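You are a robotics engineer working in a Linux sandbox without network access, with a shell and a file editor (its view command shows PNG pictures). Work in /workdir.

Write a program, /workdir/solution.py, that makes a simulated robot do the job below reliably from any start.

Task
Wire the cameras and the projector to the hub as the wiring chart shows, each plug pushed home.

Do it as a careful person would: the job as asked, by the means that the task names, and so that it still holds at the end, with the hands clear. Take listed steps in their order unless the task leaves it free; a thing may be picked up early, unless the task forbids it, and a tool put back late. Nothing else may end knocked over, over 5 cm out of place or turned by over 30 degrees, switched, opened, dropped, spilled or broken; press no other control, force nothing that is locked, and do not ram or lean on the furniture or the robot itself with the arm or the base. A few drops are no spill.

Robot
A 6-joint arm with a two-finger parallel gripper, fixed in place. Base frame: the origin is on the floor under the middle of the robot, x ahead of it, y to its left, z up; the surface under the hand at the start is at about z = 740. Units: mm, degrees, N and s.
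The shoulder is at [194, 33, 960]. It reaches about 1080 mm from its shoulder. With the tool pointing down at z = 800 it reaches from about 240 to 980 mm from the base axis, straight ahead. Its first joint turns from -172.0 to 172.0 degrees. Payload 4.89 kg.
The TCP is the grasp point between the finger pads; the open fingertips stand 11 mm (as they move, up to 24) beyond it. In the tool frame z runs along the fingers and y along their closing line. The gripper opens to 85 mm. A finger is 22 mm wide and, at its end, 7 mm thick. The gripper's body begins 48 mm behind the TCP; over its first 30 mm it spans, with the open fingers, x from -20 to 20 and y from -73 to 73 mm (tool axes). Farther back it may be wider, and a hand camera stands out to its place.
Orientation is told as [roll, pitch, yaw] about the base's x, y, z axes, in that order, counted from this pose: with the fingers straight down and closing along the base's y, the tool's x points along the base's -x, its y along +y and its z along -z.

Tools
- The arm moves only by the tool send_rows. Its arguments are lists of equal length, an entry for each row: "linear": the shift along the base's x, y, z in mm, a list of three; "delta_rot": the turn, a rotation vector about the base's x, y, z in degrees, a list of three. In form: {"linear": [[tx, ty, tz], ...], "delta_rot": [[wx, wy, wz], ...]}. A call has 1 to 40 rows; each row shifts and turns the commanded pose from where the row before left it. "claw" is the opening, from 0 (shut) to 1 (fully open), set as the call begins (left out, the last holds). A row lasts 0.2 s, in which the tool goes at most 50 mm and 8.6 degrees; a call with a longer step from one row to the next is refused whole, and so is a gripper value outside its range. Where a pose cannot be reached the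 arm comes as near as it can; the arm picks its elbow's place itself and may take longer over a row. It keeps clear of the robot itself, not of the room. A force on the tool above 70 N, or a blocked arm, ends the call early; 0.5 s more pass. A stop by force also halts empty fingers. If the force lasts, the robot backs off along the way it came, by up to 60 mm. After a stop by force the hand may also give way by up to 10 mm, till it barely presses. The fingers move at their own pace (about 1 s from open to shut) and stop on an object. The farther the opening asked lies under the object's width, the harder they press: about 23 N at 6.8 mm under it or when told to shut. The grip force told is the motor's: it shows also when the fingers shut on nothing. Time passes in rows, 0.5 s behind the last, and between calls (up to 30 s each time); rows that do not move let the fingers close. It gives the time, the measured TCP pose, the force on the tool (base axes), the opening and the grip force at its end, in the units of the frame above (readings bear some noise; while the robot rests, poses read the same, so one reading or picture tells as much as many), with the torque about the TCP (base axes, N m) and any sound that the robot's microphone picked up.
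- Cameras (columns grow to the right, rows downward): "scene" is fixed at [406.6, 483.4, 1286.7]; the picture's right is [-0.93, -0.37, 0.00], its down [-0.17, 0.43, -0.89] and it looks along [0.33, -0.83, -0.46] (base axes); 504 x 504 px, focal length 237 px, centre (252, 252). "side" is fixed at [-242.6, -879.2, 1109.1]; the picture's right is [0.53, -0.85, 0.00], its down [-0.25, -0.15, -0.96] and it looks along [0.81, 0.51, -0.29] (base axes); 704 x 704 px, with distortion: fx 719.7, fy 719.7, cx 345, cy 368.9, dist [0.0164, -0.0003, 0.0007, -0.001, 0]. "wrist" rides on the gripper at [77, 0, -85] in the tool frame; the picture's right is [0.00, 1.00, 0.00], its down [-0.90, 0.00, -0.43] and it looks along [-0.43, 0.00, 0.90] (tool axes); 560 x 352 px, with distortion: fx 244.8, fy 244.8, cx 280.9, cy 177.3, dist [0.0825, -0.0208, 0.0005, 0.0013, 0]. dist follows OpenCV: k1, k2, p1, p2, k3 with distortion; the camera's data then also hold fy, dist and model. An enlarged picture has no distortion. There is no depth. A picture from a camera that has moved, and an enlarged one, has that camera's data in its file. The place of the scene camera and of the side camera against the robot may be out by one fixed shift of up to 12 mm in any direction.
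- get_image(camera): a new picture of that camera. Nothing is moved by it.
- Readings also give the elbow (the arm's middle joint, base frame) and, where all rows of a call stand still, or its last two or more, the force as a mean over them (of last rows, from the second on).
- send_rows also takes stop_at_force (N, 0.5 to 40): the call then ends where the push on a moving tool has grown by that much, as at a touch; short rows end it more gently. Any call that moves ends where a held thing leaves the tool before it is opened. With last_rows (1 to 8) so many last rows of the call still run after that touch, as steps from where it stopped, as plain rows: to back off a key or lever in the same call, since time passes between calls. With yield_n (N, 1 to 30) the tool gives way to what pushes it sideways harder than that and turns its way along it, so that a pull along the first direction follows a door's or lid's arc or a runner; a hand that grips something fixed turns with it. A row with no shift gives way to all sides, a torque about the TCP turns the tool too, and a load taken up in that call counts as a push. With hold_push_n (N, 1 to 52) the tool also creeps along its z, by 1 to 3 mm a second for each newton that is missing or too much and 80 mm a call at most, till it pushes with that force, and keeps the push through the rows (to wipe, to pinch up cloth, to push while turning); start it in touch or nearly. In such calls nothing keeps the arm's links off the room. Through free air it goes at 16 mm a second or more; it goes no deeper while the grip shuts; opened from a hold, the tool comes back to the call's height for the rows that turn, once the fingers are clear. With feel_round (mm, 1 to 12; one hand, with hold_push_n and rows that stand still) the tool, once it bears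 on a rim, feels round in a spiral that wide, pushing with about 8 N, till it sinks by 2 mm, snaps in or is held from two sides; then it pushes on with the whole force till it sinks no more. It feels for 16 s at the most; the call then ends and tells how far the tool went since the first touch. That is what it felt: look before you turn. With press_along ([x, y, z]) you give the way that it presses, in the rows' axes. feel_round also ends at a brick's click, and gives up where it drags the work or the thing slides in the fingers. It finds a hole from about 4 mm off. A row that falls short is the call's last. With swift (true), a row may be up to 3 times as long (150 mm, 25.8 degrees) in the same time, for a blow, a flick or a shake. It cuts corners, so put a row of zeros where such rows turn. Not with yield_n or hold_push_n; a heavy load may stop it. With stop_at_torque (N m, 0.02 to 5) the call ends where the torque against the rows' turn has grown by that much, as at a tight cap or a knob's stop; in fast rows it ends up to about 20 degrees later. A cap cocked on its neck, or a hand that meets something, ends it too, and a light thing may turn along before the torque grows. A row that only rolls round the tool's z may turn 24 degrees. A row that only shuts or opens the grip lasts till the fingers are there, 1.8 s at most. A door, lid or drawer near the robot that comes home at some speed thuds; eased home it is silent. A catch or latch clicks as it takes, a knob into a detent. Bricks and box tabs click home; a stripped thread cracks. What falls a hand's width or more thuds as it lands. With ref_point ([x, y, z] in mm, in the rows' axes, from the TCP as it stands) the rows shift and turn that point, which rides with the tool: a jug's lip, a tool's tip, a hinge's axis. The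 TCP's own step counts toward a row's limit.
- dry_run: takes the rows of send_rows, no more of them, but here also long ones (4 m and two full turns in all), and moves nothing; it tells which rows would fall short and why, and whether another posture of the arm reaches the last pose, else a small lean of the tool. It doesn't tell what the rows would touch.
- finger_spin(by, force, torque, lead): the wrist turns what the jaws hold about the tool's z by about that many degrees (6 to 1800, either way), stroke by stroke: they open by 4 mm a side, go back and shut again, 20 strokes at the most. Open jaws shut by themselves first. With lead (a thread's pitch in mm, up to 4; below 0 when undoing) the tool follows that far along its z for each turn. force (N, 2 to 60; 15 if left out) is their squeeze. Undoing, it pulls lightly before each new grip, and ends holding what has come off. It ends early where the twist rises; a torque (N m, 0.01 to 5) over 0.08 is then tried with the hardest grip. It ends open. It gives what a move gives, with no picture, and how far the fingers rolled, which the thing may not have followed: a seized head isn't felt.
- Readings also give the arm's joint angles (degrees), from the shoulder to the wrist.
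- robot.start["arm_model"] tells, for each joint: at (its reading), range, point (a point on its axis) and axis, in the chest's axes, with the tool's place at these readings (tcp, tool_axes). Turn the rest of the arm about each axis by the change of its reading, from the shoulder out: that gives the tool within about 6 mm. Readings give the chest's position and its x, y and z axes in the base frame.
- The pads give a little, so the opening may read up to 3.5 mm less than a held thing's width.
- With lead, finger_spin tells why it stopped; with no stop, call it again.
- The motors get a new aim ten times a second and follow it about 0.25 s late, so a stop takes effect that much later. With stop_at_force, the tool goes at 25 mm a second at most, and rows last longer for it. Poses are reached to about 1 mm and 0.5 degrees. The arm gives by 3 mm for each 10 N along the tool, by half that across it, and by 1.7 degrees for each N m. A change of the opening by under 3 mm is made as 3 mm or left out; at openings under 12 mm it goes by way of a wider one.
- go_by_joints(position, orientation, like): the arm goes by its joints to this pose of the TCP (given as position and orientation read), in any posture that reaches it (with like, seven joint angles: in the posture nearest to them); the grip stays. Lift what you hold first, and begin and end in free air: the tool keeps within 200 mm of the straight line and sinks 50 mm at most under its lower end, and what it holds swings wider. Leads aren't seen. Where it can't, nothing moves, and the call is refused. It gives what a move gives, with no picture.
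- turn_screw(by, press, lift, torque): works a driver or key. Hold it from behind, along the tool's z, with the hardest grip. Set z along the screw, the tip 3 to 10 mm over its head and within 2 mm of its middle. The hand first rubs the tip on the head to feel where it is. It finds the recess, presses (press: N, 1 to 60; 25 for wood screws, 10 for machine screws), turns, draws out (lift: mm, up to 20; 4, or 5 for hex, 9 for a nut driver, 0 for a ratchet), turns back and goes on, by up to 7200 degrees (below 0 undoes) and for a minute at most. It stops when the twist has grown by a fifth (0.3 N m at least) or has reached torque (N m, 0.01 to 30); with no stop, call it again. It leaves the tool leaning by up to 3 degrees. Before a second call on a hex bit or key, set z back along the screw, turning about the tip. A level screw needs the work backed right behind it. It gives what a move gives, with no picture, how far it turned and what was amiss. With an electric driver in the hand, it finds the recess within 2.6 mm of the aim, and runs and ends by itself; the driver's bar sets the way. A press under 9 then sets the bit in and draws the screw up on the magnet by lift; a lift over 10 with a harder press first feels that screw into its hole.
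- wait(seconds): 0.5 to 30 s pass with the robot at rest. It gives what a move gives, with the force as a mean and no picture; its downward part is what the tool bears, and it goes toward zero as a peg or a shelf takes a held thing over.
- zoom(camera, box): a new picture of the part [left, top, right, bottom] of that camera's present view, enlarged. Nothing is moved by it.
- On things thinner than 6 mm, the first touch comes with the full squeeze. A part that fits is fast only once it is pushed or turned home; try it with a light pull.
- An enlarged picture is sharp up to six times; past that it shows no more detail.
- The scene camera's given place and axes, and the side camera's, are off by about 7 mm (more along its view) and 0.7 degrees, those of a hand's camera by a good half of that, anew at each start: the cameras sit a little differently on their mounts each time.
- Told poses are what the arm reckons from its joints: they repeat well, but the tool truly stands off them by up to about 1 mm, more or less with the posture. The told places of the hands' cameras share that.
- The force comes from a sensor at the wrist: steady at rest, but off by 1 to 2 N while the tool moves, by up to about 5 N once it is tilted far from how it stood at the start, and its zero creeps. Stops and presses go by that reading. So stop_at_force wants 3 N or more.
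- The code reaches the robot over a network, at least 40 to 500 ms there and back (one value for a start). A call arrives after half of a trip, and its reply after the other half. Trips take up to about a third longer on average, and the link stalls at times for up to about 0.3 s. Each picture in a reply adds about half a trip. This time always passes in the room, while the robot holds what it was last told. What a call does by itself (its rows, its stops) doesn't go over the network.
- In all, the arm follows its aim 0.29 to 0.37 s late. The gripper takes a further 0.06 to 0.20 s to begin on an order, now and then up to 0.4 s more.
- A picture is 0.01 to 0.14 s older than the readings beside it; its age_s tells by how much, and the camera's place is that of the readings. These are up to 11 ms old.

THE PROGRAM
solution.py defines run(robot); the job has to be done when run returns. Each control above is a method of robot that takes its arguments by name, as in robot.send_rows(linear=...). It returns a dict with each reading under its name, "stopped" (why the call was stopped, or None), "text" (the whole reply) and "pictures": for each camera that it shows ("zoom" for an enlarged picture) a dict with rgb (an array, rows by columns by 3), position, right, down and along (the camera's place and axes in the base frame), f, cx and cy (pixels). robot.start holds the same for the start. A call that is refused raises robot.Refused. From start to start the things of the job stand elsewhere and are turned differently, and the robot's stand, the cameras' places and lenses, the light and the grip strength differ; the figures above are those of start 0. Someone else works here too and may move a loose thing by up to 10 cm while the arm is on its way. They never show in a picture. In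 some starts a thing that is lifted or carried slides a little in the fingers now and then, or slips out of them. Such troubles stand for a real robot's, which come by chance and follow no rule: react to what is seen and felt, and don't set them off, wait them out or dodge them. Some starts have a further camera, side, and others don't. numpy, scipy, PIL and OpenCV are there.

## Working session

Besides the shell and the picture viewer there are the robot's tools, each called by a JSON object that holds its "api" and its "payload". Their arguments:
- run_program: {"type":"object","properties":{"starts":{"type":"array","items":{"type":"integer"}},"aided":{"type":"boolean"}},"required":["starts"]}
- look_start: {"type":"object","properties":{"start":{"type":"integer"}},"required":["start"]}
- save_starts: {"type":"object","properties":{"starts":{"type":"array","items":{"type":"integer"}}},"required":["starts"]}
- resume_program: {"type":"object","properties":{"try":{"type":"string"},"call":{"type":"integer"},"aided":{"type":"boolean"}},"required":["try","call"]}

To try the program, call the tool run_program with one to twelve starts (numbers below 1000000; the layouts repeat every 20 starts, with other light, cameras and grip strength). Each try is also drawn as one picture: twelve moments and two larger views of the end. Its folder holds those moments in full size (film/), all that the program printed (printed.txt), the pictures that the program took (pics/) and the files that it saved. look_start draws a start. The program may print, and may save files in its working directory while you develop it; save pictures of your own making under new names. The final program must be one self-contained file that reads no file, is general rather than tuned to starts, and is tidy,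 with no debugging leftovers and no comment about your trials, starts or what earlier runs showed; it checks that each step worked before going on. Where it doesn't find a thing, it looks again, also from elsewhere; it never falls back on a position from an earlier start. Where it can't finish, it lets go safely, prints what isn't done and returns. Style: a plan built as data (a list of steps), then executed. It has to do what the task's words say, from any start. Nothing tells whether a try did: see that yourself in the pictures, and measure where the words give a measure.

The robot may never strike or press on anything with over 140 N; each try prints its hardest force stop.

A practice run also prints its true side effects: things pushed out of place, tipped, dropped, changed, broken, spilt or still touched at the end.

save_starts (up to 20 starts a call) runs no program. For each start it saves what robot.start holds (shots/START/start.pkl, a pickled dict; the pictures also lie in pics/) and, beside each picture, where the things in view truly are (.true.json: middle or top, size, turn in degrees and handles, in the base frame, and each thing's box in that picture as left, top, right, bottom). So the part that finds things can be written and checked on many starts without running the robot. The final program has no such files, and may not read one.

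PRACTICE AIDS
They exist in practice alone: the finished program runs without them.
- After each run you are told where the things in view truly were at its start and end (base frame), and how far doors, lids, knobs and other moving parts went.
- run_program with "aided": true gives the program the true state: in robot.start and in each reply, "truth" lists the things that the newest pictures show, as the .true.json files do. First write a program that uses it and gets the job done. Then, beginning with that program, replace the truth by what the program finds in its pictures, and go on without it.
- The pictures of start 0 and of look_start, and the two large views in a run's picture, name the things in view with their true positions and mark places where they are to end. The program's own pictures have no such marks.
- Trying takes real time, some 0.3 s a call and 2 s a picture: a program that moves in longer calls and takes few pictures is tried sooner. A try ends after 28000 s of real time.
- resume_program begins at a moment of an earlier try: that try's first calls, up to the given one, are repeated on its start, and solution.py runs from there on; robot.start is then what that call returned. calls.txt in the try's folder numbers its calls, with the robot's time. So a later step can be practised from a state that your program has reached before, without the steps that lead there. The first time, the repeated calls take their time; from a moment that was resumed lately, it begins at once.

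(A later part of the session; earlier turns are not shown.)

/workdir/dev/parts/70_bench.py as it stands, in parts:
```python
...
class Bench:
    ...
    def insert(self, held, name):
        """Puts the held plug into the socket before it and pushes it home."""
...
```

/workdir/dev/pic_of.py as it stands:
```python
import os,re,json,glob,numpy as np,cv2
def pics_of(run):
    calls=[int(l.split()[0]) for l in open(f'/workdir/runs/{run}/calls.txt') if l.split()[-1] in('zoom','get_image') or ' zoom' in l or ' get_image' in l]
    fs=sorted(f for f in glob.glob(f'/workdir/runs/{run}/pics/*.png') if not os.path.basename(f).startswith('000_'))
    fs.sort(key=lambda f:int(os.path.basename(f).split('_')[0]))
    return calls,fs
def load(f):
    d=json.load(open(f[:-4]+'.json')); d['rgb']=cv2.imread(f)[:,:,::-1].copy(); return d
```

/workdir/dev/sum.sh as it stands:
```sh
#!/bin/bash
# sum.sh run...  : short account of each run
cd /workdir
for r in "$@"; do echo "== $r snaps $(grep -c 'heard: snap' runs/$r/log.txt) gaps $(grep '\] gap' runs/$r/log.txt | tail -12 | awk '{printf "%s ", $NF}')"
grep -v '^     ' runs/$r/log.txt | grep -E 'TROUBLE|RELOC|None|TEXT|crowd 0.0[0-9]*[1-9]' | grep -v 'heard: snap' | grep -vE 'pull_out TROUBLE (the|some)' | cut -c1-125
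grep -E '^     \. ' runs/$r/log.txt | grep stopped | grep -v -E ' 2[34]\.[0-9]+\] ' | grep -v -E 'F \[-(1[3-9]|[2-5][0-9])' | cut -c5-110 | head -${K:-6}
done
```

{"api": "run_program", "payload": {"starts": [87,98,89,96,107,118,92,81,83,86,90,93]}}

```text
start 87: the program ran to its end; ended at 1428 s after 754 calls; force stops 0; side effects: none; picture: runs/021_start87/film.png
truly, at the start (base frame, mm): blue lead middle [297.0, -555.0, 744.0]; blue plug middle [386.0, -482.0, 745.0], turned -63.0 degrees; blue plug middle [407.0, -523.0, 745.0], turned -63.0 degrees; yellow lead middle [196.0, -782.0, 744.0]; yellow plug middle [296.0, -720.0, 745.0], turned 126.0 degrees; yellow plug middle [305.0, -753.0, 746.0], turned 99.0 degrees; white lead middle [473.0, -424.0, 743.0]; white plug middle [538.0, -327.0, 746.0], turned -45.0 degrees; white plug middle [571.0, -360.0, 746.0], turned -45.0 degrees; red lead middle [252.0, -654.0, 743.0]; red plug middle [332.0, -563.0, 746.0], turned -52.0 degrees; red plug middle [353.0, -605.0, 746.0], turned -50.0 degrees; green lead middle [647.0, -503.0, 743.0]; green plug middle [678.0, -399.0, 745.0], turned -14.0 degrees; green plug middle [722.0, -410.0, 745.0], turned -14.0 degrees; purple lead middle [118.0, -697.0, 745.0]
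truly, at the end (base frame, mm): blue lead middle [566.0, -497.0, 770.0]; blue plug middle [522.0, -657.0, 785.0], turned -135.0 degrees; blue plug middle [716.0, -463.0, 785.0], turned 45.0 degrees; yellow lead middle [538.0, -536.0, 772.0]; yellow plug middle [691.0, -492.0, 785.0], turned 45.0 degrees; yellow plug middle [497.0, -685.0, 785.0], turned 45.0 degrees; white lead middle [477.0, -565.0, 761.0]; white plug middle [623.0, -557.0, 785.0], turned -134.0 degrees; white plug middle [469.0, -710.0, 785.0], turned -136.0 degrees; red lead middle [446.0, -593.0, 761.0]; red plug middle [592.0, -588.0, 785.0], turned -135.0 degrees; red plug middle [442.0, -737.0, 785.0], turned -135.0 degrees; green lead middle [299.0, -728.0, 772.0]; green plug middle [415.0, -764.0, 785.0], turned -135.0 degrees; green plug middle [320.0, -859.0, 785.0], turned -135.0 degrees; purple lead middle [273.0, -766.0, 772.0]
Done: all twelve plugs are home.

start 98: the program ran to its end; ended at 1263 s after 675 calls; force stops 0; side effects: none; picture: runs/021_start98/film.png
truly, at the start (base frame, mm): blue lead middle [484.0, -528.0, 744.0]; blue plug middle [511.0, -412.0, 745.0], turned -22.0 degrees; blue plug middle [554.0, -436.0, 748.0], turned -25.0 degrees; yellow lead middle [399.0, -808.0, 743.0]; yellow plug middle [442.0, -697.0, 746.0], turned -31.0 degrees; yellow plug middle [481.0, -720.0, 745.0], turned -31.0 degrees; white lead middle [595.0, -306.0, 743.0]; white plug middle [697.0, -250.0, 746.0], turned -73.0 degrees; white plug middle [711.0, -294.0, 746.0], turned -73.0 degrees; red lead middle [461.0, -656.0, 744.0]; red plug middle [485.0, -542.0, 746.0], turned -24.0 degrees; red plug middle [530.0, -560.0, 746.0], turned -24.0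 degrees; green lead middle [571.0, -468.0, 743.0]; green plug middle [652.0, -385.0, 745.0], turned -55.0 degrees; green plug middle [679.0, -423.0, 745.0], turned -56.0 degrees; purple lead middle [264.0, -749.0, 743.0]
truly, at the end (base frame, mm): blue lead middle [662.0, -465.0, 766.0]; blue plug middle [823.0, -428.0, 785.0], turned -135.0 degrees; blue plug middle [629.0, -622.0, 785.0], turned -135.0 degrees; yellow lead middle [641.0, -492.0, 768.0]; yellow plug middle [604.0, -650.0, 785.0], turned -135.0 degrees; yellow plug middle [797.0, -456.0, 785.0], turned 45.0 degrees; white lead middle [583.0, -529.0, 762.0]; white plug middle [729.0, -521.0, 785.0], turned -135.0 degrees; white plug middle [575.0, -675.0, 785.0], turned -135.0 degrees; red lead middle [554.0, -556.0, 762.0]; red plug middle [698.0, -553.0, 785.0], turned -135.0 degrees; red plug middle [548.0, -702.0, 785.0], turned -135.0 degrees; green lead middle [400.0, -698.0, 761.0]; green plug middle [521.0, -729.0, 785.0], turned -135.0 degrees; green plug middle [426.0, -824.0, 785.0], turned -135.0 degrees; purple lead middle [372.0, -726.0, 761.0]
Done: all twelve plugs are home.

start 89: the program ran to its end; ended at 1472 s after 814 calls; force stops 0; side effects: none; picture: runs/021_start89/film.png
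truly, at the start (base frame, mm): blue lead middle [323.0, -538.0, 743.0]; blue plug middle [407.0, -457.0, 745.0], turned -58.0 degrees; blue plug middle [432.0, -496.0, 745.0], turned -58.0 degrees; yellow lead middle [250.0, -857.0, 743.0]; yellow plug middle [280.0, -741.0, 745.0], turned -25.0 degrees; yellow plug middle [322.0, -761.0, 745.0], turned -25.0 degrees; white lead middle [553.0, -422.0, 743.0]; white plug middle [552.0, -305.0, 746.0], turned -11.0 degrees; white plug middle [597.0, -314.0, 746.0], turned -11.0 degrees; red lead middle [455.0, -648.0, 743.0]; red plug middle [464.0, -531.0, 746.0], turned -16.0 degrees; red plug middle [509.0, -544.0, 746.0], turned -16.0 degrees; green lead middle [569.0, -522.0, 744.0]; green plug middle [637.0, -439.0, 745.0], turned -54.0 degrees; green plug middle [664.0, -476.0, 745.0], turned -53.0 degrees; purple lead middle [147.0, -686.0, 743.0]
truly, at the end (base frame, mm): blue lead middle [599.0, -469.0, 777.0]; blue plug middle [752.0, -428.0, 785.0], turned 45.0 degrees; blue plug middle [558.0, -622.0, 785.0], turned 45.0 degrees; yellow lead middle [566.0, -491.0, 764.0]; yellow plug middle [726.0, -457.0, 785.0], turned -135.0 degrees; yellow plug middle [533.0, -650.0, 785.0], turned -135.0 degrees; white lead middle [513.0, -529.0, 761.0]; white plug middle [658.0, -521.0, 785.0], turned -135.0 degrees; white plug middle [504.0, -675.0, 785.0], turned -136.0 degrees; red lead middle [482.0, -556.0, 762.0]; red plug middle [627.0, -553.0, 785.0], turned -135.0 degrees; red plug middle [477.0, -702.0, 785.0], turned -135.0 degrees; green lead middle [337.0, -701.0, 761.0]; green plug middle [450.0, -729.0, 785.0], turned -135.0 degrees; green plug middle [355.0, -824.0, 785.0], turned -135.0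 degrees; purple lead middle [300.0, -727.0, 761.0]
Done: all twelve plugs are home.

start 96: the program ran to its end; ended at 1417 s after 677 calls; force stops 0; side effects: none; picture: runs/021_start96/film.png
truly, at the start (base frame, mm): blue lead middle [354.0, -559.0, 743.0]; blue plug middle [395.0, -449.0, 745.0], turned -32.0 degrees; blue plug middle [434.0, -473.0, 745.0], turned -32.0 degrees; yellow lead middle [306.0, -835.0, 743.0]; yellow plug middle [318.0, -718.0, 746.0], turned -12.0 degrees; yellow plug middle [363.0, -728.0, 745.0], turned -12.0 degrees; white lead middle [662.0, -325.0, 743.0]; white plug middle [753.0, -250.0, 746.0], turned -62.0 degrees; white plug middle [774.0, -291.0, 746.0], turned -62.0 degrees; red lead middle [393.0, -667.0, 743.0]; red plug middle [469.0, -595.0, 746.0], turned -38.0 degrees; red plug middle [505.0, -623.0, 746.0], turned -38.0 degrees; green lead middle [603.0, -548.0, 743.0]; green plug middle [637.0, -444.0, 745.0], turned -16.0 degrees; green plug middle [681.0, -457.0, 745.0], turned -16.0 degrees; purple lead middle [127.0, -691.0, 743.0]
truly, at the end (base frame, mm): blue lead middle [595.0, -463.0, 766.0]; blue plug middle [752.0, -428.0, 785.0], turned -135.0 degrees; blue plug middle [558.0, -622.0, 785.0], turned -135.0 degrees; yellow lead middle [567.0, -490.0, 766.0]; yellow plug middle [726.0, -456.0, 785.0], turned -135.0 degrees; yellow plug middle [533.0, -650.0, 785.0], turned -135.0 degrees; white lead middle [512.0, -530.0, 763.0]; white plug middle [658.0, -521.0, 785.0], turned -134.0 degrees; white plug middle [504.0, -675.0, 785.0], turned -135.0 degrees; red lead middle [491.0, -550.0, 763.0]; red plug middle [627.0, -553.0, 785.0], turned -135.0 degrees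; red plug middle [477.0, -702.0, 785.0], turned -135.0 degrees; green lead middle [342.0, -690.0, 761.0]; green plug middle [450.0, -729.0, 785.0], turned -135.0 degrees; green plug middle [356.0, -824.0, 785.0], turned -135.0 degrees; purple lead middle [301.0, -725.0, 762.0]
Done: all twelve plugs are home.

start 107: the program ran to its end; ended at 1383 s after 724 calls; force stops 0; side effects: none; picture: runs/021_start107/film.png
truly, at the start (base frame, mm): blue lead middle [297.0, -555.0, 744.0]; blue plug middle [386.0, -482.0, 745.0], turned -63.0 degrees; blue plug middle [407.0, -523.0, 745.0], turned -63.0 degrees; yellow lead middle [196.0, -782.0, 744.0]; yellow plug middle [296.0, -720.0, 745.0], turned 126.0 degrees; yellow plug middle [305.0, -753.0, 746.0], turned 99.0 degrees; white lead middle [473.0, -424.0, 743.0]; white plug middle [538.0, -327.0, 746.0], turned -45.0 degrees; white plug middle [571.0, -360.0, 746.0], turned -45.0 degrees; red lead middle [252.0, -654.0, 743.0]; red plug middle [332.0, -563.0, 746.0], turned -52.0 degrees; red plug middle [353.0, -605.0, 746.0], turned -50.0 degrees; green lead middle [647.0, -503.0, 743.0]; green plug middle [678.0, -399.0, 745.0], turned -14.0 degrees; green plug middle [722.0, -410.0, 745.0], turned -14.0 degrees; purple lead middle [118.0, -697.0, 745.0]
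truly, at the end (base frame, mm): blue lead middle [565.0, -501.0, 768.0]; blue plug middle [522.0, -657.0, 785.0], turned -135.0 degrees; blue plug middle [716.0, -463.0, 785.0], turned -135.0 degrees; yellow lead middle [539.0, -538.0, 774.0]; yellow plug middle [691.0, -492.0, 785.0], turned 45.0 degrees; yellow plug middle [497.0, -685.0, 785.0], turned 45.0 degrees; white lead middle [476.0, -565.0, 762.0]; white plug middle [623.0, -556.0, 785.0], turned -135.0 degrees; white plug middle [469.0, -711.0, 785.0], turned -135.0 degrees; red lead middle [447.0, -592.0, 761.0]; red plug middle [592.0, -588.0, 785.0], turned -135.0 degrees; red plug middle [442.0, -737.0, 785.0], turned -135.0 degrees; green lead middle [298.0, -729.0, 771.0]; green plug middle [415.0, -765.0, 785.0], turned -135.0 degrees; green plug middle [320.0, -859.0, 785.0], turned -135.0 degrees; purple lead middle [274.0, -767.0, 772.0]
Done: all twelve plugs are home.

start 118: the program ran to its end; ended at 1401 s after 684 calls; force stops 0; side effects: none; picture: runs/021_start118/film.png
truly, at the start (base frame, mm): blue lead middle [484.0, -528.0, 744.0]; blue plug middle [511.0, -412.0, 745.0], turned -22.0 degrees; blue plug middle [553.0, -436.0, 748.0], turned -25.0 degrees; yellow lead middle [399.0, -808.0, 743.0]; yellow plug middle [442.0, -697.0, 746.0], turned -31.0 degrees; yellow plug middle [481.0, -720.0, 745.0], turned -31.0 degrees; white lead middle [595.0, -306.0, 743.0]; white plug middle [697.0, -250.0, 746.0], turned -73.0 degrees; white plug middle [711.0, -294.0, 746.0], turned -73.0 degrees; red lead middle [461.0, -657.0, 744.0]; red plug middle [485.0, -543.0, 746.0], turned -24.0 degrees; red plug middle [530.0, -560.0, 746.0], turned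 -24.0 degrees; green lead middle [571.0, -469.0, 743.0]; green plug middle [652.0, -385.0, 745.0], turned -55.0 degrees; green plug middle [678.0, -423.0, 745.0], turned -56.0 degrees; purple lead middle [264.0, -749.0, 743.0]
truly, at the end (base frame, mm): blue lead middle [662.0, -465.0, 766.0]; blue plug middle [822.0, -428.0, 785.0], turned -135.0 degrees; blue plug middle [628.0, -622.0, 785.0], turned -135.0 degrees; yellow lead middle [641.0, -492.0, 769.0]; yellow plug middle [603.0, -650.0, 785.0], turned -135.0 degrees; yellow plug middle [797.0, -457.0, 785.0], turned 45.0 degrees; white lead middle [583.0, -529.0, 762.0]; white plug middle [729.0, -521.0, 785.0], turned -134.0 degrees; white plug middle [575.0, -675.0, 785.0], turned -135.0 degrees; red lead middle [553.0, -557.0, 762.0]; red plug middle [698.0, -553.0, 785.0], turned -134.0 degrees; red plug middle [548.0, -702.0, 785.0], turned -135.0 degrees; green lead middle [400.0, -698.0, 761.0]; green plug middle [521.0, -729.0, 785.0], turned -135.0 degrees; green plug middle [426.0, -824.0, 785.0], turned -135.0 degrees; purple lead middle [372.0, -725.0, 761.0]
Done: all twelve plugs are home.

start 92: the program ran to its end; ended at 1186 s after 666 calls; force stops 0; side effects: none; picture: runs/021_start92/film.png
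truly, at the start (base frame, mm): blue lead middle [390.0, -434.0, 743.0]; blue plug middle [482.0, -363.0, 745.0], turned -64.0 degrees; blue plug middle [503.0, -404.0, 745.0], turned -64.0 degrees; yellow lead middle [386.0, -725.0, 743.0]; yellow plug middle [404.0, -607.0, 745.0], turned -20.0 degrees; yellow plug middle [448.0, -623.0, 745.0], turned -20.0 degrees; white lead middle [621.0, -323.0, 743.0]; white plug middle [638.0, -208.0, 746.0], turned -20.0 degrees; white plug middle [682.0, -223.0, 746.0], turned -20.0 degrees; red lead middle [482.0, -633.0, 743.0]; red plug middle [492.0, -516.0, 746.0], turned -15.0 degrees; red plug middle [536.0, -528.0, 746.0], turned -15.0 degrees; green lead middle [798.0, -337.0, 743.0]; green plug middle [813.0, -227.0, 745.0], turned -8.0 degrees; green plug middle [859.0, -233.0, 745.0], turned -8.0 degrees; purple lead middle [268.0, -663.0, 743.0]
truly, at the end (base frame, mm): blue lead middle [664.0, -393.0, 766.0]; blue plug middle [822.0, -357.0, 785.0], turned -135.0 degrees; blue plug middle [628.0, -551.0, 785.0], turned -135.0 degrees; yellow lead middle [637.0, -420.0, 764.0]; yellow plug middle [797.0, -386.0, 785.0], turned -135.0 degrees; yellow plug middle [603.0, -579.0, 785.0], turned -135.0 degrees; white lead middle [582.0, -459.0, 761.0]; white plug middle [729.0, -451.0, 785.0], turned -134.0 degrees; white plug middle [575.0, -605.0, 785.0], turned -135.0 degrees; red lead middle [553.0, -486.0, 762.0]; red plug middle [698.0, -482.0, 785.0], turned -135.0 degrees; red plug middle [548.0, -632.0, 785.0], turned -135.0 degrees; green lead middle [407.0, -622.0, 763.0]; green plug middle [521.0, -659.0, 785.0], turned -135.0 degrees; green plug middle [426.0, -753.0, 785.0], turned -135.0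 degrees; purple lead middle [369.0, -657.0, 762.0]
Done: all twelve plugs are home.

start 81: the program ran to its end; ended at 1293 s after 692 calls; force stops 0; side effects: none; picture: runs/021_start81/film.png
truly, at the start (base frame, mm): blue lead middle [275.0, -456.0, 743.0]; blue plug middle [356.0, -372.0, 745.0], turned -55.0 degrees; blue plug middle [382.0, -409.0, 745.0], turned -55.0 degrees; yellow lead middle [244.0, -728.0, 743.0]; yellow plug middle [319.0, -635.0, 745.0], turned -50.0 degrees; yellow plug middle [349.0, -670.0, 745.0], turned -50.0 degrees; white lead middle [433.0, -261.0, 743.0]; white plug middle [532.0, -199.0, 746.0], turned -69.0 degrees; white plug middle [549.0, -242.0, 746.0], turned -69.0 degrees; red lead middle [322.0, -582.0, 743.0]; red plug middle [354.0, -482.0, 746.0], turned -9.0 degrees; red plug middle [400.0, -489.0, 746.0], turned -9.0 degrees; green lead middle [465.0, -418.0, 743.0]; green plug middle [526.0, -317.0, 745.0], turned -46.0 degrees; green plug middle [558.0, -350.0, 745.0], turned -46.0 degrees; purple lead middle [56.0, -641.0, 743.0]
truly, at the end (base frame, mm): blue lead middle [485.0, -430.0, 766.0]; blue plug middle [645.0, -393.0, 785.0], turned -135.0 degrees; blue plug middle [452.0, -586.0, 785.0], turned -135.0 degrees; yellow lead middle [464.0, -457.0, 770.0]; yellow plug middle [427.0, -615.0, 785.0], turned -135.0 degrees; yellow plug middle [620.0, -421.0, 785.0], turned 45.0 degrees; white lead middle [406.0, -494.0, 762.0]; white plug middle [552.0, -486.0, 785.0], turned -135.0 degrees; white plug middle [398.0, -640.0, 785.0], turned -135.0 degrees; red lead middle [384.0, -515.0, 762.0]; red plug middle [521.0, -517.0, 785.0], turned -135.0 degrees;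 red plug middle [371.0, -667.0, 785.0], turned -135.0 degrees; green lead middle [220.0, -665.0, 761.0]; green plug middle [344.0, -694.0, 784.0], turned -135.0 degrees; green plug middle [249.0, -789.0, 785.0], turned -135.0 degrees; purple lead middle [193.0, -692.0, 761.0]
Done: all twelve plugs are home.

start 83: the program ran to its end; ended at 1976 s after 1018 calls; force stops 0; side effects: none; picture: runs/021_start83/film.png
truly, at the start (base frame, mm): blue lead middle [597.0, -453.0, 744.0]; blue plug middle [666.0, -363.0, 746.0], turned -53.0 degrees; blue plug middle [702.0, -394.0, 745.0], turned -49.0 degrees; yellow lead middle [335.0, -675.0, 744.0]; yellow plug middle [450.0, -625.0, 745.0], turned -76.0 degrees; yellow plug middle [450.0, -675.0, 745.0], turned -75.0 degrees; white lead middle [757.0, -295.0, 744.0]; white plug middle [796.0, -186.0, 746.0], turned -33.0 degrees; white plug middle [837.0, -208.0, 746.0], turned -33.0 degrees; red lead middle [457.0, -553.0, 743.0]; red plug middle [529.0, -460.0, 746.0], turned -49.0 degrees; red plug middle [559.0, -495.0, 746.0], turned -49.0 degrees; green lead middle [669.0, -352.0, 743.0]; green plug middle [718.0, -246.0, 745.0], turned -37.0 degrees; green plug middle [757.0, -275.0, 745.0], turned -35.0 degrees; purple lead middle [246.0, -716.0, 743.0]
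truly, at the end (base frame, mm): blue lead middle [665.0, -406.0, 773.0]; blue plug middle [629.0, -551.0, 785.0], turned -135.0 degrees; blue plug middle [822.0, -357.0, 785.0], turned -136.0 degrees; yellow lead middle [639.0, -418.0, 764.0]; yellow plug middle [797.0, -386.0, 785.0], turned -135.0 degrees; yellow plug middle [604.0, -579.0, 785.0], turned -135.0 degrees; white lead middle [583.0, -459.0, 762.0]; white plug middle [729.0, -450.0, 785.0], turned -135.0 degrees; white plug middle [575.0, -605.0, 785.0], turned -135.0 degrees; red lead middle [554.0, -486.0, 762.0]; red plug middle [698.0, -482.0, 785.0], turned -135.0 degrees; red plug middle [548.0, -631.0, 785.0], turned -136.0 degrees; green lead middle [400.0, -628.0, 761.0]; green plug middle [521.0, -658.0, 785.0], turned -135.0 degrees; green plug middle [426.0, -753.0, 785.0], turned -135.0 degrees; purple lead middle [371.0, -655.0, 762.0]
Trouble: something is in the fingers' way
Trouble: something is in the fingers' way
Trouble: something is in the fingers' way
Trouble: something is in the fingers' way
Trouble: something is in the fingers' way
Trouble: something is in the fingers' way
Done: all twelve plugs are home.

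start 86: the program ran to its end; ended at 1333 s after 680 calls; force stops 0; side effects: none; picture: runs/021_start86/film.png
truly, at the start (base frame, mm): blue lead middle [262.0, -474.0, 743.0]; blue plug middle [329.0, -382.0, 746.0], turned -51.0 degrees; blue plug middle [358.0, -418.0, 745.0], turned -51.0 degrees; yellow lead middle [213.0, -809.0, 743.0]; yellow plug middle [252.0, -696.0, 745.0], turned -30.0 degrees; yellow plug middle [292.0, -718.0, 745.0], turned -30.0 degrees; white lead middle [400.0, -324.0, 743.0]; white plug middle [465.0, -228.0, 746.0], turned -56.0 degrees; white plug middle [491.0, -266.0, 746.0], turned -56.0 degrees; red lead middle [377.0, -618.0, 743.0]; red plug middle [402.0, -507.0, 746.0], turned -17.0 degrees; red plug middle [446.0, -520.0, 746.0], turned -17.0 degrees; green lead middle [610.0, -335.0, 743.0]; green plug middle [692.0, -251.0, 745.0], turned -56.0 degrees; green plug middle [718.0, -290.0, 745.0], turned -56.0 degrees; purple lead middle [106.0, -615.0, 743.0]
truly, at the end (base frame, mm): blue lead middle [520.0, -394.0, 766.0]; blue plug middle [681.0, -357.0, 785.0], turned -135.0 degrees; blue plug middle [487.0, -551.0, 785.0], turned -135.0 degrees; yellow lead middle [503.0, -431.0, 768.0]; yellow plug middle [462.0, -580.0, 785.0], turned -135.0 degrees; yellow plug middle [656.0, -386.0, 785.0], turned -136.0 degrees; white lead middle [438.0, -463.0, 760.0]; white plug middle [588.0, -450.0, 785.0], turned -135.0 degrees; white plug middle [433.0, -605.0, 785.0], turned -135.0 degrees; red lead middle [415.0, -483.0, 761.0]; red plug middle [556.0, -482.0, 785.0], turned -134.0 degrees; red plug middle [407.0, -632.0, 785.0], turned -135.0 degrees; green lead middle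 [258.0, -628.0, 761.0]; green plug middle [379.0, -659.0, 785.0], turned -135.0 degrees; green plug middle [285.0, -753.0, 784.0], turned -135.0 degrees; purple lead middle [230.0, -655.0, 761.0]
Done: all twelve plugs are home.

start 90: the program ran to its end; ended at 1347 s after 676 calls; force stops 0; side effects: none; picture: runs/021_start90/film.png
truly, at the start (base frame, mm): blue lead middle [149.0, -455.0, 743.0]; blue plug middle [253.0, -402.0, 745.0], turned -74.0 degrees; blue plug middle [265.0, -446.0, 745.0], turned -74.0 degrees; yellow lead middle [93.0, -689.0, 743.0]; yellow plug middle [198.0, -632.0, 745.0], turned -72.0 degrees; yellow plug middle [212.0, -676.0, 745.0], turned -72.0 degrees; white lead middle [377.0, -264.0, 743.0]; white plug middle [466.0, -189.0, 746.0], turned -61.0 degrees; white plug middle [489.0, -229.0, 746.0], turned -61.0 degrees; red lead middle [364.0, -544.0, 743.0]; red plug middle [380.0, -429.0, 746.0], turned -17.0 degrees; red plug middle [424.0, -443.0, 746.0], turned -17.0 degrees; green lead middle [469.0, -346.0, 743.0]; green plug middle [545.0, -257.0, 745.0], turned -52.0 degrees; green plug middle [573.0, -293.0, 745.0], turned -52.0 degrees; purple lead middle [22.0, -581.0, 743.0]
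truly, at the end (base frame, mm): blue lead middle [452.0, -393.0, 766.0]; blue plug middle [610.0, -357.0, 785.0], turned -135.0 degrees; blue plug middle [417.0, -551.0, 785.0], turned -135.0 degrees; yellow lead middle [425.0, -421.0, 764.0]; yellow plug middle [585.0, -386.0, 785.0], turned -135.0 degrees; yellow plug middle [391.0, -580.0, 785.0], turned -135.0 degrees; white lead middle [371.0, -458.0, 761.0]; white plug middle [517.0, -451.0, 785.0], turned -135.0 degrees; white plug middle [363.0, -605.0, 785.0], turned -135.0 degrees; red lead middle [342.0, -485.0, 762.0]; red plug middle [486.0, -482.0, 785.0], turned -135.0 degrees; red plug middle [336.0, -632.0, 785.0], turned -135.0 degrees; green lead middle [187.0, -628.0, 762.0]; green plug middle [309.0, -659.0, 785.0], turned -135.0 degrees; green plug middle [214.0, -753.0, 785.0], turned -135.0 degrees; purple lead middle [157.0, -657.0, 761.0]
Done: all twelve plugs are home.

start 93: the program ran to its end; ended at 1407 s after 705 calls; force stops 0; side effects: none; picture: runs/021_start93/film.png
truly, at the start (base frame, mm): blue lead middle [437.0, -335.0, 743.0]; blue plug middle [505.0, -240.0, 745.0], turned -47.0 degrees; blue plug middle [537.0, -274.0, 745.0], turned -47.0 degrees; yellow lead middle [364.0, -660.0, 743.0]; yellow plug middle [433.0, -563.0, 745.0], turned -46.0 degrees; yellow plug middle [465.0, -596.0, 745.0], turned -46.0 degrees; white lead middle [600.0, -155.0, 743.0]; white plug middle [682.0, -71.0, 746.0], turned -56.0 degrees; white plug middle [708.0, -109.0, 746.0], turned -56.0 degrees; red lead middle [544.0, -462.0, 743.0]; red plug middle [566.0, -347.0, 746.0], turned -22.0 degrees; red plug middle [609.0, -364.0, 746.0], turned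 -22.0 degrees; green lead middle [713.0, -224.0, 743.0]; green plug middle [806.0, -153.0, 745.0], turned -64.0 degrees; green plug middle [826.0, -194.0, 745.0], turned -64.0 degrees; purple lead middle [251.0, -615.0, 743.0]
truly, at the end (base frame, mm): blue lead middle [664.0, -323.0, 764.0]; blue plug middle [822.0, -286.0, 785.0], turned -135.0 degrees; blue plug middle [628.0, -480.0, 785.0], turned -135.0 degrees; yellow lead middle [645.0, -358.0, 767.0]; yellow plug middle [603.0, -509.0, 785.0], turned -135.0 degrees; yellow plug middle [797.0, -315.0, 785.0], turned -135.0 degrees; white lead middle [584.0, -387.0, 762.0]; white plug middle [729.0, -380.0, 785.0], turned -134.0 degrees; white plug middle [575.0, -534.0, 785.0], turned -135.0 degrees; red lead middle [553.0, -416.0, 761.0]; red plug middle [698.0, -411.0, 785.0], turned -135.0 degrees; red plug middle [548.0, -561.0, 785.0], turned -135.0 degrees; green lead middle [399.0, -557.0, 762.0]; green plug middle [521.0, -588.0, 785.0], turned -135.0 degrees; green plug middle [426.0, -682.0, 785.0], turned -135.0 degrees; purple lead middle [369.0, -587.0, 761.0]
Done: all twelve plugs are home.
```

```bash
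cd /workdir && dev/sum.sh $(cd runs; ls -d 021_*) | grep -v 'least_crowded None' | grep -v 'pick TROUBLE'
```

```text
== 021_start107 snaps 12 gaps -0.04 -0.52 -0.16 0.06 0.06 -0.13 -0.18 -0.13 -0.37 -0.36 -0.21 -0.16 
[580 1139s] lay_out RELOCATED ('blue', np.float64(33.22776964249019)) at [-232.0, 297.0, 76.0]
 . 276 send [-17.3, 152.03, 63.59] [-0.1, 8.3, 0.0] F [3.0, -1.7, -4.2] w 10.9 stopped in row 10: the forc
 . 318 send [-230.19, -18.9, 25.69] [0.0, -10.7, 69.0] F [0.6, 0.9, 0.0] w 20.8 stopped in row 8: the forc
== 021_start118 snaps 12 gaps -0.58 -0.42 -0.21 -0.5 -0.22 -0.27 -0.23 0.02 -0.26 -0.04 -0.24 0.34 
[59 90s] least_crowded [-170.3, 141.8, 24.7] y112 p0 r0 open 17 crowd 0.003
 . 226 send [-24.11, 332.31, 64.47] [0.0, 4.3, 0.3] F [-0.6, -0.7, 1.6] w 20.0 stopped in row 4: the force
 . 370 send [-201.18, -189.53, 25.67] [0.0, -9.7, -80.5] F [0.4, -0.3, -0.1] w 20.8 stopped in row 9: the 
 . 469 send [-198.35, -185.86, 25.17] [0.1, -10.0, -85.1] F [0.5, -0.4, -0.7] w 27.6 stopped in row 9: the
== 021_start81 snaps 12 gaps -0.17 -0.25 0.06 -0.44 -0.04 -0.45 -0.43 -0.31 -0.24 -0.17 -0.28 -0.33 
== 021_start83 snaps 12 gaps 0.0 -0.15 -0.07 -0.43 -0.42 -0.26 -0.24 -0.22 -0.48 -0.49 -0.4 -0.71 
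[89 153s] lay_out RELOCATED ('red', np.float64(32.213121784262725)) at [-213.0, 326.0, 76.0]
[640 1238s] lay_out RELOCATED ('blue', np.float64(89.67427433164512)) at [-190.0, 382.0, 76.0]
[664 1277s] pick None
[675 1333s] lay_out RELOCATED ('blue', 0.0, True) at [-241.0, 240.0, 38.0]
[699 1371s] pick None
[710 1425s] lay_out RELOCATED ('blue', 0.0, True) at [-238.0, 61.0, 58.0]
[731 1462s] pick None
[742 1518s] lay_out RELOCATED ('blue', 0.0, True) at [-266.0, 303.0, 58.0]
[760 1548s] take TROUBLE something is in the fingers' way
[835 1691s] take TROUBLE something is in the fingers' way
[858 1728s] take TROUBLE something is in the fingers' way
[879 1764s] take TROUBLE something is in the fingers' way
[897 1799s] take TROUBLE something is in the fingers' way
[919 1836s] take TROUBLE something is in the fingers' way
[954 1897s] socket HUB DATA A None
 . 695 send [-200.4, 238.28, 26.03] [2.7, 10.4, -76.9] F [0.5, 0.2, 1.3] w 20.8 stopped in row 9: the forc
== 021_start86 snaps 12 gaps 0.14 -0.04 0.23 -0.31 0.22 -0.26 0.09 0.09 -0.02 -0.0 0.14 0.26 
== 021_start87 snaps 12 gaps -0.55 -0.71 -0.45 -0.54 -0.26 -0.23 -0.01 -0.08 -0.41 -0.1 -0.21 -0.34 
[575 1122s] lay_out RELOCATED ('blue', np.float64(35.2950503160903)) at [-220.0, 286.0, 76.0]
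[660 1298s] lay_out RELOCATED ('blue', np.float64(32.133325560163975)) at [-120.0, 440.0, 76.0]
 . 313 send [-229.21, -18.62, 25.85] [0.0, -9.8, 69.6] F [-0.1, 0.6, 1.9] w 20.9 stopped in row 7: the for
== 021_start89 snaps 12 gaps -0.01 -0.06 0.02 -0.2 -0.11 -0.13 -0.09 -0.16 -0.3 0.15 -0.12 -0.24 
[590 1105s] lay_out RELOCATED ('blue', np.float64(32.703706543297706)) at [-224.0, 275.0, 76.0]
[670 1260s] pick None
[680 1282s] lay_out RELOCATED ('blue', 0.0, True) at [-267.0, 268.0, 58.0]
[681 1282s] TEXT heard: thud
[718 1343s] lay_out RELOCATED ('blue', np.float64(73.42364607702045)) at [-179.0, 293.0, 76.0]
 . 227 send [-24.65, 331.88, 64.15] [-0.1, 4.1, -0.2] F [-0.8, 0.3, 2.4] w 20.0 stopped in row 5: the forc
 . 365 send [-194.89, -194.45, 25.45] [0.2, -5.1, -78.8] F [-0.1, -0.1, 0.7] w 20.8 stopped in row 9: the 
 . 738 send [-258.15, 242.57, 25.15] [0.2, -6.0, 205.6] F [0.0, -0.8, 0.0] w 26.8 stopped in row 8: the fo
== 021_start90 snaps 12 gaps -0.67 -0.51 -0.53 -0.51 -0.39 -0.51 -0.07 -0.13 -0.44 -0.07 -0.01 -0.19 
== 021_start92 snaps 12 gaps -0.61 -0.53 0.03 -0.51 -0.41 -0.51 -0.33 -0.38 -0.37 -0.73 -0.35 -0.38 
== 021_start93 snaps 12 gaps -0.11 -0.53 0.04 -0.07 -0.01 -0.66 -0.3 -0.5 -0.48 -0.47 -0.52 -0.54 
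 . 212 send [-176.52, 64.58, 25.74] [3.7, 3.7, -87.9] F [-0.2, -0.6, 0.8] w 31.6 stopped in row 9: the for
 . 395 send [-29.2, 0.37, 65.34] [-0.2, 1.1, 0.0] F [-0.8, 1.1, 1.7] w 10.9 stopped in row 5: the force on
 . 640 send [-26.46, 463.67, 64.94] [-0.1, 1.8, -0.3] F [-1.1, -0.1, 2.5] w 16.8 stopped in row 4: the for
== 021_start96 snaps 12 gaps -0.37 -0.69 -0.45 -0.81 -0.44 -0.83 -0.64 -0.69 -0.53 -0.62 -1.0 -0.52 
[417 936s] socket HUB DATA B None
[464 1026s] socket CAMERA B DATA None
[566 1238s] socket CAMERA A DATA None
[613 1325s] socket HUB DATA A None
== 021_start98 snaps 12 gaps -0.23 0.03 -0.05 -0.32 -0.29 -0.51 -0.39 -0.52 -0.58 -0.71 -0.63 -0.98 
 . 359 send [-202.05, -192.84, 25.67] [-0.1, -10.4, -81.0] F [1.4, -1.4, 1.0] w 21.1 stopped in row 9: the
 . 458 send [-199.93, -183.93, 25.17] [0.0, -9.8, -85.3] F [1.8, -1.3, 0.7] w 27.1 stopped in row 9: the f
```

```bash
cd /workdir && awk '/^\[61[0-9] /{p=1} /^\[96[0-9] /{p=0} p' runs/021_start83/log.txt | grep -v '^     fit' | grep -v 'pick TROUBLE' | grep -v -E '^     \. .*(wait|w 1[67]\.[0-9] $)' | cut -c1-175; cat dev/maps.py
```

```text
[613 1165s] inspect blue([-72.1, 352.9, 5.5] y86 p0.0 r0.0)
[613 1165s] least_crowded None
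[619 1172s] inspect blue([-126.2, 353.7, 5.5] y87 p0.0 r0.0)
[619 1172s] least_crowded None
[619 1172s] least_crowded [-79.0, 250.0, 24.0] y96 p0 r0 open 14 crowd 0.000
[622 1177s] least_crowded [-78.0, 250.0, 24.0] y96 p0 r0 open 14 crowd 0.000
[622 1177s] cord width 4.24 lift 0
     . 626 send [-77.38, 249.44, 23.93] [-0.3, -0.1, 95.5] F [-0.0, 0.4, 0.7] w 13.6 stopped in row 9: the force on the tool changed by as much as was asked; the commanded pos
[630 1192s] take [-78.0, 250.0, 24.0] y96 p0 r0 open 14 felt -0.97 w 3.5
[630 1192s] lifted_way [-227.0, 257.0, 5.0] room 60
[640 1238s] lay_out RELOCATED ('blue', np.float64(89.67427433164512)) at [-190.0, 382.0, 76.0]
[650 1251s] survey 
[650 1251s] loose_ends blue([-153.0, 472.0, 8.5] y156 p0.0 r90.0)>HUB DATA A blue([-265.0, 302.0, 5.5] y-126 p0.0 r0.0)>CAMERA A DATA blue([-138.0, 326.0, 8.5] y-60 p0.0 r90.0
[656 1262s] inspect blue([-154.1, 470.7, 8.5] y159 p0.0 r90.0)
[656 1262s] least_crowded [-150.8, 469.5, 24.7] y159 p0 r0 open 21 crowd 0.000
     . 660 send [-150.3, 470.12, 23.73] [0.1, 0.2, 159.4] F [-0.1, 1.1, 0.7] w 20.8 stopped in row 9: the force on the tool changed by as much as was asked; the commanded pose
[664 1277s] take [-150.8, 469.5, 24.7] y159 p0 r0 open 21 felt -0.27 w 10.9
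[664 1277s] pick None
[664 1277s] lifted_way [-233.0, 467.0, 5.0] room 60
[675 1333s] lay_out RELOCATED ('blue', 0.0, True) at [-241.0, 240.0, 38.0]
[685 1347s] survey 
[685 1347s] loose_ends blue([-199.0, 237.0, 8.5] y-78 p0.0 r90.0)>HUB DATA A blue([-172.0, 402.0, 5.5] y96 p0.0 r0.0)>CAMERA A DATA
[691 1356s] inspect blue([-199.3, 236.9, 11.6] y-77 p10.3 r92.9)
[691 1356s] least_crowded [-200.2, 237.4, 27.5] y-77 p10 r3 open 21 crowd 0.000
     . 695 send [-200.4, 238.28, 26.03] [2.7, 10.4, -76.9] F [0.5, 0.2, 1.3] w 20.8 stopped in row 9: the force on the tool changed by as much as was asked; the commanded pose
[699 1371s] take [-200.2, 237.4, 27.5] y-77 p10 r3 open 21 felt -0.51 w 10.9
[699 1371s] pick None
[699 1371s] lifted_way [-237.0, 285.0, 5.0] room 61
[710 1425s] lay_out RELOCATED ('blue', 0.0, True) at [-238.0, 61.0, 58.0]
[719 1439s] survey 
[719 1439s] loose_ends blue([-162.0, 84.0, 8.5] y-60 p0.0 r90.0)>HUB DATA A blue([-161.0, 276.0, 5.5] y102 p0.0 r0.0)>CAMERA A DATA blue([-141.0, 180.0, 8.5] y66 p0.0 r90.0)>C
[725 1449s] inspect blue([-163.0, 86.3, 11.5] y-61 p14.3 r89.7)
[725 1449s] least_crowded [-162.8, 86.0, 27.4] y-61 p14 r-0 open 21 crowd 0.000
[731 1462s] take [-162.8, 86.0, 27.4] y-61 p14 r-0 open 21 felt 0.00 w 10.9
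[731 1462s] pick None
[731 1462s] lifted_way [-223.0, 83.0, 5.0] room 73
[742 1518s] lay_out RELOCATED ('blue', 0.0, True) at [-266.0, 303.0, 58.0]
[751 1532s] survey 
[751 1532s] loose_ends blue([-276.0, 147.0, 5.5] y-84 p0.0 r0.0)>HUB DATA A blue([-219.0, 298.0, 5.5] y6 p0.0 r0.0)>CAMERA A DATA
[757 1541s] inspect blue([-275.7, 146.2, 5.5] y-82 p0.0 r0.0)
[757 1541s] least_crowded [-276.1, 149.7, 24.7] y-82 p0 r0 open 27 crowd 0.000
[760 1548s] take TROUBLE something is in the fingers' way
[763 1554s] put_back 
[772 1567s] survey 
[772 1567s] loose_ends blue([-276.0, 147.0, 5.5] y-84 p0.0 r0.0)>HUB DATA A blue([-219.0, 298.0, 5.5] y12 p0.0 r0.0)>CAMERA A DATA
[779 1576s] inspect blue([-219.8, 296.1, 13.1] y18 p29.2 r-0.0)
[779 1576s] least_crowded [-215.3, 297.6, 31.5] y18 p25 r-0 open 27 crowd 0.000
[785 1587s] take [-215.3, 297.6, 31.5] y18 p25 r-0 open 27 felt 0.00 w 17.3
[785 1587s] pick blue([20.24, -0.0, -22.59] y0.0 p4.4 r0.0)
[785 1587s] lifted_way [-233.0, 215.0, 5.0] room 60
[793 1636s] bring F [-0.0, 0.1, -0.5]
[795 1638s] in_hand blue([19.1, 0.04, -22.03] y0.2 p2.7 r-0.0)
[795 1638s] socket CAMERA A DATA [-0.07, -0.36]
[804 1648s] TEXT heard: snap
     . 807 send [-17.71, 464.4, 65.83] [0.1, -2.4, -0.3] F [-0.2, -0.1, 0.1] w 24.0 
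     . 809 send [-21.6, 466.44, 120.33] [0.1, -2.8, 0.1] F [0.4, 0.4, -0.6] w 24.0 
[809 1658s] insert CAMERA A DATA
[812 1661s] gap CAMERA A DATA 0.2
[825 1672s] survey 
[825 1672s] loose_ends blue([-228.0, 225.0, 5.5] y-138 p0.0 r0.0)>HUB DATA A
[832 1683s] inspect blue([-229.1, 224.3, 5.5] y-137 p0.0 r0.0)
[832 1683s] least_crowded [-226.5, 226.7, 24.7] y-137 p0 r0 open 27 crowd 0.000
[835 1691s] take TROUBLE something is in the fingers' way
[838 1696s] put_back 
[847 1710s] survey 
[847 1710s] loose_ends blue([-228.0, 225.0, 5.5] y-138 p0.0 r0.0)>HUB DATA A
[855 1721s] inspect blue([-229.1, 224.3, 5.5] y-137 p0.0 r0.0)
[855 1721s] least_crowded [-226.5, 226.7, 24.7] y-137 p0 r0 open 27 crowd 0.000
[858 1728s] take TROUBLE something is in the fingers' way
[861 1733s] put_back 
[870 1747s] survey 
[870 1747s] loose_ends blue([-228.0, 225.0, 5.5] y-138 p0.0 r0.0)>HUB DATA A
[876 1757s] inspect blue([-228.9, 224.3, 5.5] y-137 p0.0 r0.0)
[876 1757s] least_crowded [-226.4, 226.7, 24.7] y-137 p0 r0 open 27 crowd 0.000
[879 1764s] take TROUBLE something is in the fingers' way
[882 1769s] put_back 
[891 1783s] survey 
[891 1783s] loose_ends blue([-228.0, 225.0, 5.5] y-138 p0.0 r0.0)>HUB DATA A
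[891 1783s] least_crowded [-188.0, 259.0, 24.0] y-142 p0 r0 open 14 crowd 0.000
[894 1791s] least_crowded [-188.0, 260.0, 24.0] y-142 p0 r0 open 14 crowd 0.000
[894 1791s] cord width 4.36 lift 0
[897 1799s] take TROUBLE something is in the fingers' way
[897 1799s] pull_out TROUBLE something is in the fingers' way
[900 1804s] put_back 
[910 1818s] survey 
[910 1818s] loose_ends blue([-228.0, 225.0, 5.5] y-138 p0.0 r0.0)>HUB DATA A
[916 1828s] inspect blue([-229.0, 224.4, 5.5] y-137 p0.0 r0.0)
[916 1828s] least_crowded [-226.4, 226.8, 24.7] y-137 p0 r0 open 27 crowd 0.000
[919 1836s] take TROUBLE something is in the fingers' way
[922 1841s] put_back 
[932 1855s] survey 
[932 1855s] loose_ends blue([-228.0, 225.0, 5.5] y-138 p0.0 r0.0)>HUB DATA A
[939 1865s] inspect blue([-229.1, 224.3, 5.5] y-137 p0.0 r0.0)
[939 1865s] least_crowded [-226.5, 226.6, 24.7] y-137 p0 r0 open 27 crowd 0.000
[945 1878s] take [-226.5, 226.6, 24.7] y-137 p0 r0 open 27 felt 0.00 w 17.3
[945 1878s] pick blue([18.94, -0.0, -19.63] y0.0 p-0.0 r0.0)
[952 1896s] bring F [0.2, -0.2, -0.7]
[954 1897s] in_hand blue([19.13, -0.43, -18.87] y0.1 p-2.2 r0.1)
[954 1897s] socket HUB DATA A None
import sys,glob,cv2,numpy as np,os
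# maps.py run [run...] -> pics/m.png
ims=[]
sc=float(os.environ.get('S',0.45)); cols=int(os.environ.get('C',5))
for r in sys.argv[1:]:
    fs=sorted(glob.glob('/workdir/runs/%s/map_*.png'%r))
    sel=os.environ.get('N')
    if sel: a,b=sel.split(':'); fs=fs[int(a) if a else None:int(b) if b else None]
    row=[]
    for f in fs:
        im=cv2.imread(f)[60:,60:950]; im=cv2.resize(im,None,fx=sc,fy=sc,interpolation=cv2.INTER_AREA)
        cv2.putText(im,r.split('start')[1]+':'+os.path.basename(f)[4:-4],(3,im.shape[0]-4),0,0.45,(0,0,255),1); row.append(np.pad(im,((0,2),(0,2),(0,0))))
    if not os.environ.get('PACK'):
        while len(row)%cols: row.append(np.zeros_like(row[0]))
    ims+=row
while len(ims)%cols: ims.append(np.zeros_like(ims[0]))
cv2.imwrite('/workdir/pics/m.png',np.vstack([np.hstack(ims[i:i+cols]) for i in range(0,len(ims),cols)]))
```

```bash
cd /workdir && awk '/^\[793 /{p=1} /^\[812 /{p=0} p' runs/021_start83/log.txt | grep -v '^     fit' | cut -c1-175;  awk '/^\[952 /{p=1} /^\[97[0-9] /{p=0} p' runs/021_start83/log.txt | grep -v '^     fit' | cut -c1-175; sed -n '731,762p' runs/021_start83/calls.txt | tr '\n' ';'; cat > /tmp/pp.py <<'EOF'
import sys; sys.path.insert(0,'/workdir/dev'); sys.path.insert(0,'/workdir')
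from pic_of import *
import pickle
run='021_start83'
calls,fs=pics_of(run)
d=pickle.load(open(f'/workdir/runs/{run}/rig.pkl','rb'))
from scipy.spatial.transform import Rotation as R
A=R.from_euler('z',d['yaw'],degrees=True).as_matrix()
for c,f in zip(calls,fs):
    if 600<c<945:
        j=json.load(open(f[:-4]+'.json')); print(c,np.round((np.array(j['position'])-d['origin'])@A+[0,0,45],1), end=' | ')
EOF
python3 /tmp/pp.py
```

```text
[793 1636s] bring F [-0.0, 0.1, -0.5]
     . 794 wait [-40.7, 466.14, 70.53] [0.1, -4.3, 0.4] F [0.1, 0.4, -0.3] w 16.8 
[795 1638s] in_hand blue([19.1, 0.04, -22.03] y0.2 p2.7 r-0.0)
[795 1638s] socket CAMERA A DATA [-0.07, -0.36]
     . 796 send [-33.63, 466.57, 70.33] [0.0, -2.9, -0.0] F [0.1, 0.0, -0.1] w 16.8 
     . 797 wait [-33.55, 466.64, 70.53] [0.0, -3.0, -0.0] F [0.1, -0.1, -0.5] w 16.8 
     . 798 send [-32.35, 464.73, 68.33] [0.0, -3.0, -0.0] F [0.3, 0.0, 0.0] w 16.8 
     . 799 wait [-32.42, 464.81, 68.23] [0.0, -3.0, -0.0] F [0.0, -0.1, -0.1] w 16.8 
     . 800 send [-31.36, 464.31, 66.63] [0.0, -3.0, -0.0] F [0.2, 0.6, -0.2] w 16.8 
     . 801 wait [-31.36, 464.31, 66.43] [0.0, -3.0, -0.0] F [0.2, 0.4, -0.3] w 16.8 
     . 802 send [-25.92, 464.25, 67.43] [0.0, -2.7, -0.0] F [-8.7, -0.8, 4.0] w 16.8 
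     . 803 wait [-25.92, 464.25, 67.43] [0.0, -2.7, -0.0] F [-8.4, -0.5, 3.7] w 16.8 
     . 804 send [-17.15, 464.26, 65.83] [-0.1, -1.5, 0.1] F [-24.9, -1.2, 3.5] w 16.8 
[804 1648s] TEXT heard: snap
     . 805 wait [-17.15, 464.26, 65.83] [-0.1, -1.6, 0.1] F [-25.0, -1.7, 3.7] w 16.8 
     . 806 send [-17.71, 464.4, 65.73] [0.1, -2.4, -0.2] F [4.8, -3.0, -9.1] w 16.8 
     . 807 send [-17.71, 464.4, 65.83] [0.1, -2.4, -0.3] F [-0.2, -0.1, 0.1] w 24.0 
     . 808 wait [-17.71, 464.4, 65.73] [0.1, -2.4, -0.3] F [-0.3, 0.1, -0.1] w 24.0 
     . 809 send [-21.6, 466.44, 120.33] [0.1, -2.8, 0.1] F [0.4, 0.4, -0.6] w 24.0 
[809 1658s] insert CAMERA A DATA
[952 1896s] bring F [0.2, -0.2, -0.7]
     . 953 wait [-33.05, 190.8, 67.73] [0.0, 0.1, 0.1] F [-0.4, -0.1, -0.5] w 16.8 
[954 1897s] in_hand blue([19.13, -0.43, -18.87] y0.1 p-2.2 r0.1)
[954 1897s] socket HUB DATA A None
     . 955 send [-26.9, 190.88, 68.23] [0.4, 2.0, 0.1] F [-0.2, -0.4, 0.0] w 16.8 
     . 956 wait [-26.97, 190.81, 68.23] [0.4, 2.0, 0.1] F [-0.5, -0.4, 0.4] w 16.8 
     . 957 send [-29.8, 190.95, 65.43] [0.4, 2.0, 0.1] F [0.6, -0.4, -0.5] w 16.8 
     . 958 wait [-29.72, 190.87, 65.53] [0.4, 2.0, 0.1] F [0.4, -0.7, -0.3] w 16.8 
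     . 959 send [-29.09, 189.96, 65.43] [0.4, 2.0, 0.1] F [0.2, 0.1, -0.1] w 16.8 
     . 960 wait [-29.09, 189.96, 65.53] [0.4, 2.0, 0.1] F [0.2, -0.1, 0.2] w 16.8 
     . 961 send [-24.14, 190.24, 65.43] [0.4, 2.4, -0.0] F [-8.3, -0.8, 0.8] w 16.8 
     . 962 wait [-24.14, 190.24, 65.43] [0.4, 2.4, -0.0] F [-7.7, -1.2, 0.9] w 16.8 
     . 963 send [-15.65, 190.11, 64.33] [0.4, 3.6, 0.1] F [-28.3, -0.2, 2.7] w 16.8 
[963 1907s] TEXT heard: snap
     . 964 wait [-15.58, 190.18, 64.23] [0.4, 3.6, 0.1] F [-27.9, -0.2, 2.9] w 16.8 
     . 965 send [-15.86, 190.18, 64.03] [0.3, 3.0, -0.0] F [-12.2, -1.6, -3.7] w 16.8 
     . 966 send [-15.86, 190.18, 64.13] [0.3, 3.1, -0.0] F [-0.4, -0.2, -0.8] w 24.0 
     . 967 wait [-15.86, 190.18, 64.03] [0.3, 3.1, -0.0] F [-0.6, -0.3, -0.8] w 24.0 
     . 968 send [-10.99, 190.82, 117.53] [0.4, 2.0, -0.0] F [0.3, -0.6, -1.0] w 24.0 
[968 1917s] insert HUB DATA A
731 1461.6 s wait;732 1465.6 s send_rows;733 1482.2 s send_rows;734 1486.2 s send_rows;735 1490.5 s send_rows;736 1497.6 s send_rows;737 1506.2 s send_rows;738 1508.6 s send_rows;739 1512.9 s send_rows;740 1514.1 s send_rows;741 1515.2 s wait;742 1518.0 s send_rows;743 1523.6 s send_rows;744 1524.7 s wait;745 1524.9 s zoom;746 1527.3 s send_rows;747 1528.5 s wait;748 1528.6 s zoom;749 1531.0 s send_rows;750 1532.2 s wait;751 1532.3 s zoom;752 1537.2 s send_rows;753 1538.3 s wait;754 1538.5 s zoom;755 1540.2 s send_rows;756 1541.3 s wait;757 1541.5 s zoom;758 1543.3 s send_rows;759 1547.4 s send_rows;760 1548.5 s wait;761 1549.7 s send_rows;762 1550.9 s wait;602 [-185.3  190.3  424. ] | 603 [-185.3  190.3  424. ] | 604 [-185.3  190.3  424. ] | 607 [-184.9  -49.7  423.8] | 610 [-72.8 345.9 224.4] | 613 [-81.8 266.1 195.1] | 616 [-127.9  346.2  224.8] | 619 [-127.7  267.1  194.4] |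 622 [-78.9 242.9 224.6] | 643 [-185.4  430.6  425.3] | 644 [-185.4  430.6  425.3] | 647 [-184.9  190.2  425.3] | 650 [-184.4  -49.9  425.3] | 653 [-147.3  470.6  225.4] | 656 [-75.2 436.  199.2] | 678 [-185.1  432.3  424.9] | 681 [-184.7  191.6  424.7] | 684 [-184.4  -48.6  424.6] | 685 [-184.4  -48.6  424.6] | 688 [-200.8  244.9  224.2] | 691 [-217.7  321.   198.2] | 713 [-186.1  -50.5  426.4] | 716 [-186.   188.7  426.4] | 719 [-186.3  429.4  426.5] | 722 [-168.4   89.6  226.7] | 725 [-207.7  160.5  199.8] | 745 [-187.7  430.6  428.1] | 748 [-187.3  190.   427.9] | 751 [-187.2  -49.8  428. ] | 754 [-279.   154.8  228.5] | 757 [-287.3  233.2  198.9] | 766 [-187.3    1.4  428. ] | 769 [-186.8  241.5  428.3] | 772 [-186.4  480.2  428.2] | 775 [-228.3  297.8  228.5] | 776 [-228.3  297.8  228.5] | 779 [-307.5  279.9  198.6] | 795 [-124.   466.1  149.1] | 812 [-100.1  466.8  213.8] | 815 [-187.   433.   429.2] | 816 [-187.   433.   429.2] | 819 [-187.1  192.4  429.5] | 822 [-186.7  -47.5  428.9] | 823 [-186.7  -47.5  428.9] | 824 [-186.7  -47.5  428.9] | 825 [-186.7  -47.5  428.9] | 828 [-224.4  233.4  228.7] | 829 [-224.4  233.4  228.7] | 832 [-165.9  285.3  199.4] | 841 [-185.5  481.2  428.9] | 844 [-184.9  241.5  429.2] | 847 [-184.4    1.5  428.9] | 850 [-223.5  232.   228.8] | 851 [-223.6  232.   228.8] | 852 [-223.6  231.9  228.8] | 855 [-165.   284.6  199.1] | 864 [-184.   382.   428.3] | 867 [-183.3  141.8  428.6] | 870 [-183.4  -98.5  429.2] | 873 [-222.   232.2  228.5] | 876 [-163.7  284.4  199. ] | 885 [-185.   430.5  428.7] | 888 [-184.5  190.8  428. ] | 891 [-184.1  -49.5  428.2] | 894 [-182.6  264.6  228.5] | 903 [-184.6  480.1  428.8] | 904 [-184.6  480.1  428.8] | 907 [-183.7  239.4  428.4] | 910 [-183.6   -1.   428.4] | 913 [-222.5  230.3  228.2] | 916 [-163.7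  282.9  198.6] | 925 [-183.3  379.9  428.6] | 928 [-182.6  140.3  428.4] | 929 [-182.6  140.3  428.4] | 932 [-182.3  -99.6  428.3] | 935 [-221.2  229.5  228.9] | 938 [-162.8  282.6  198.5] | 939 [-162.8  282.6  198.5] | 
```

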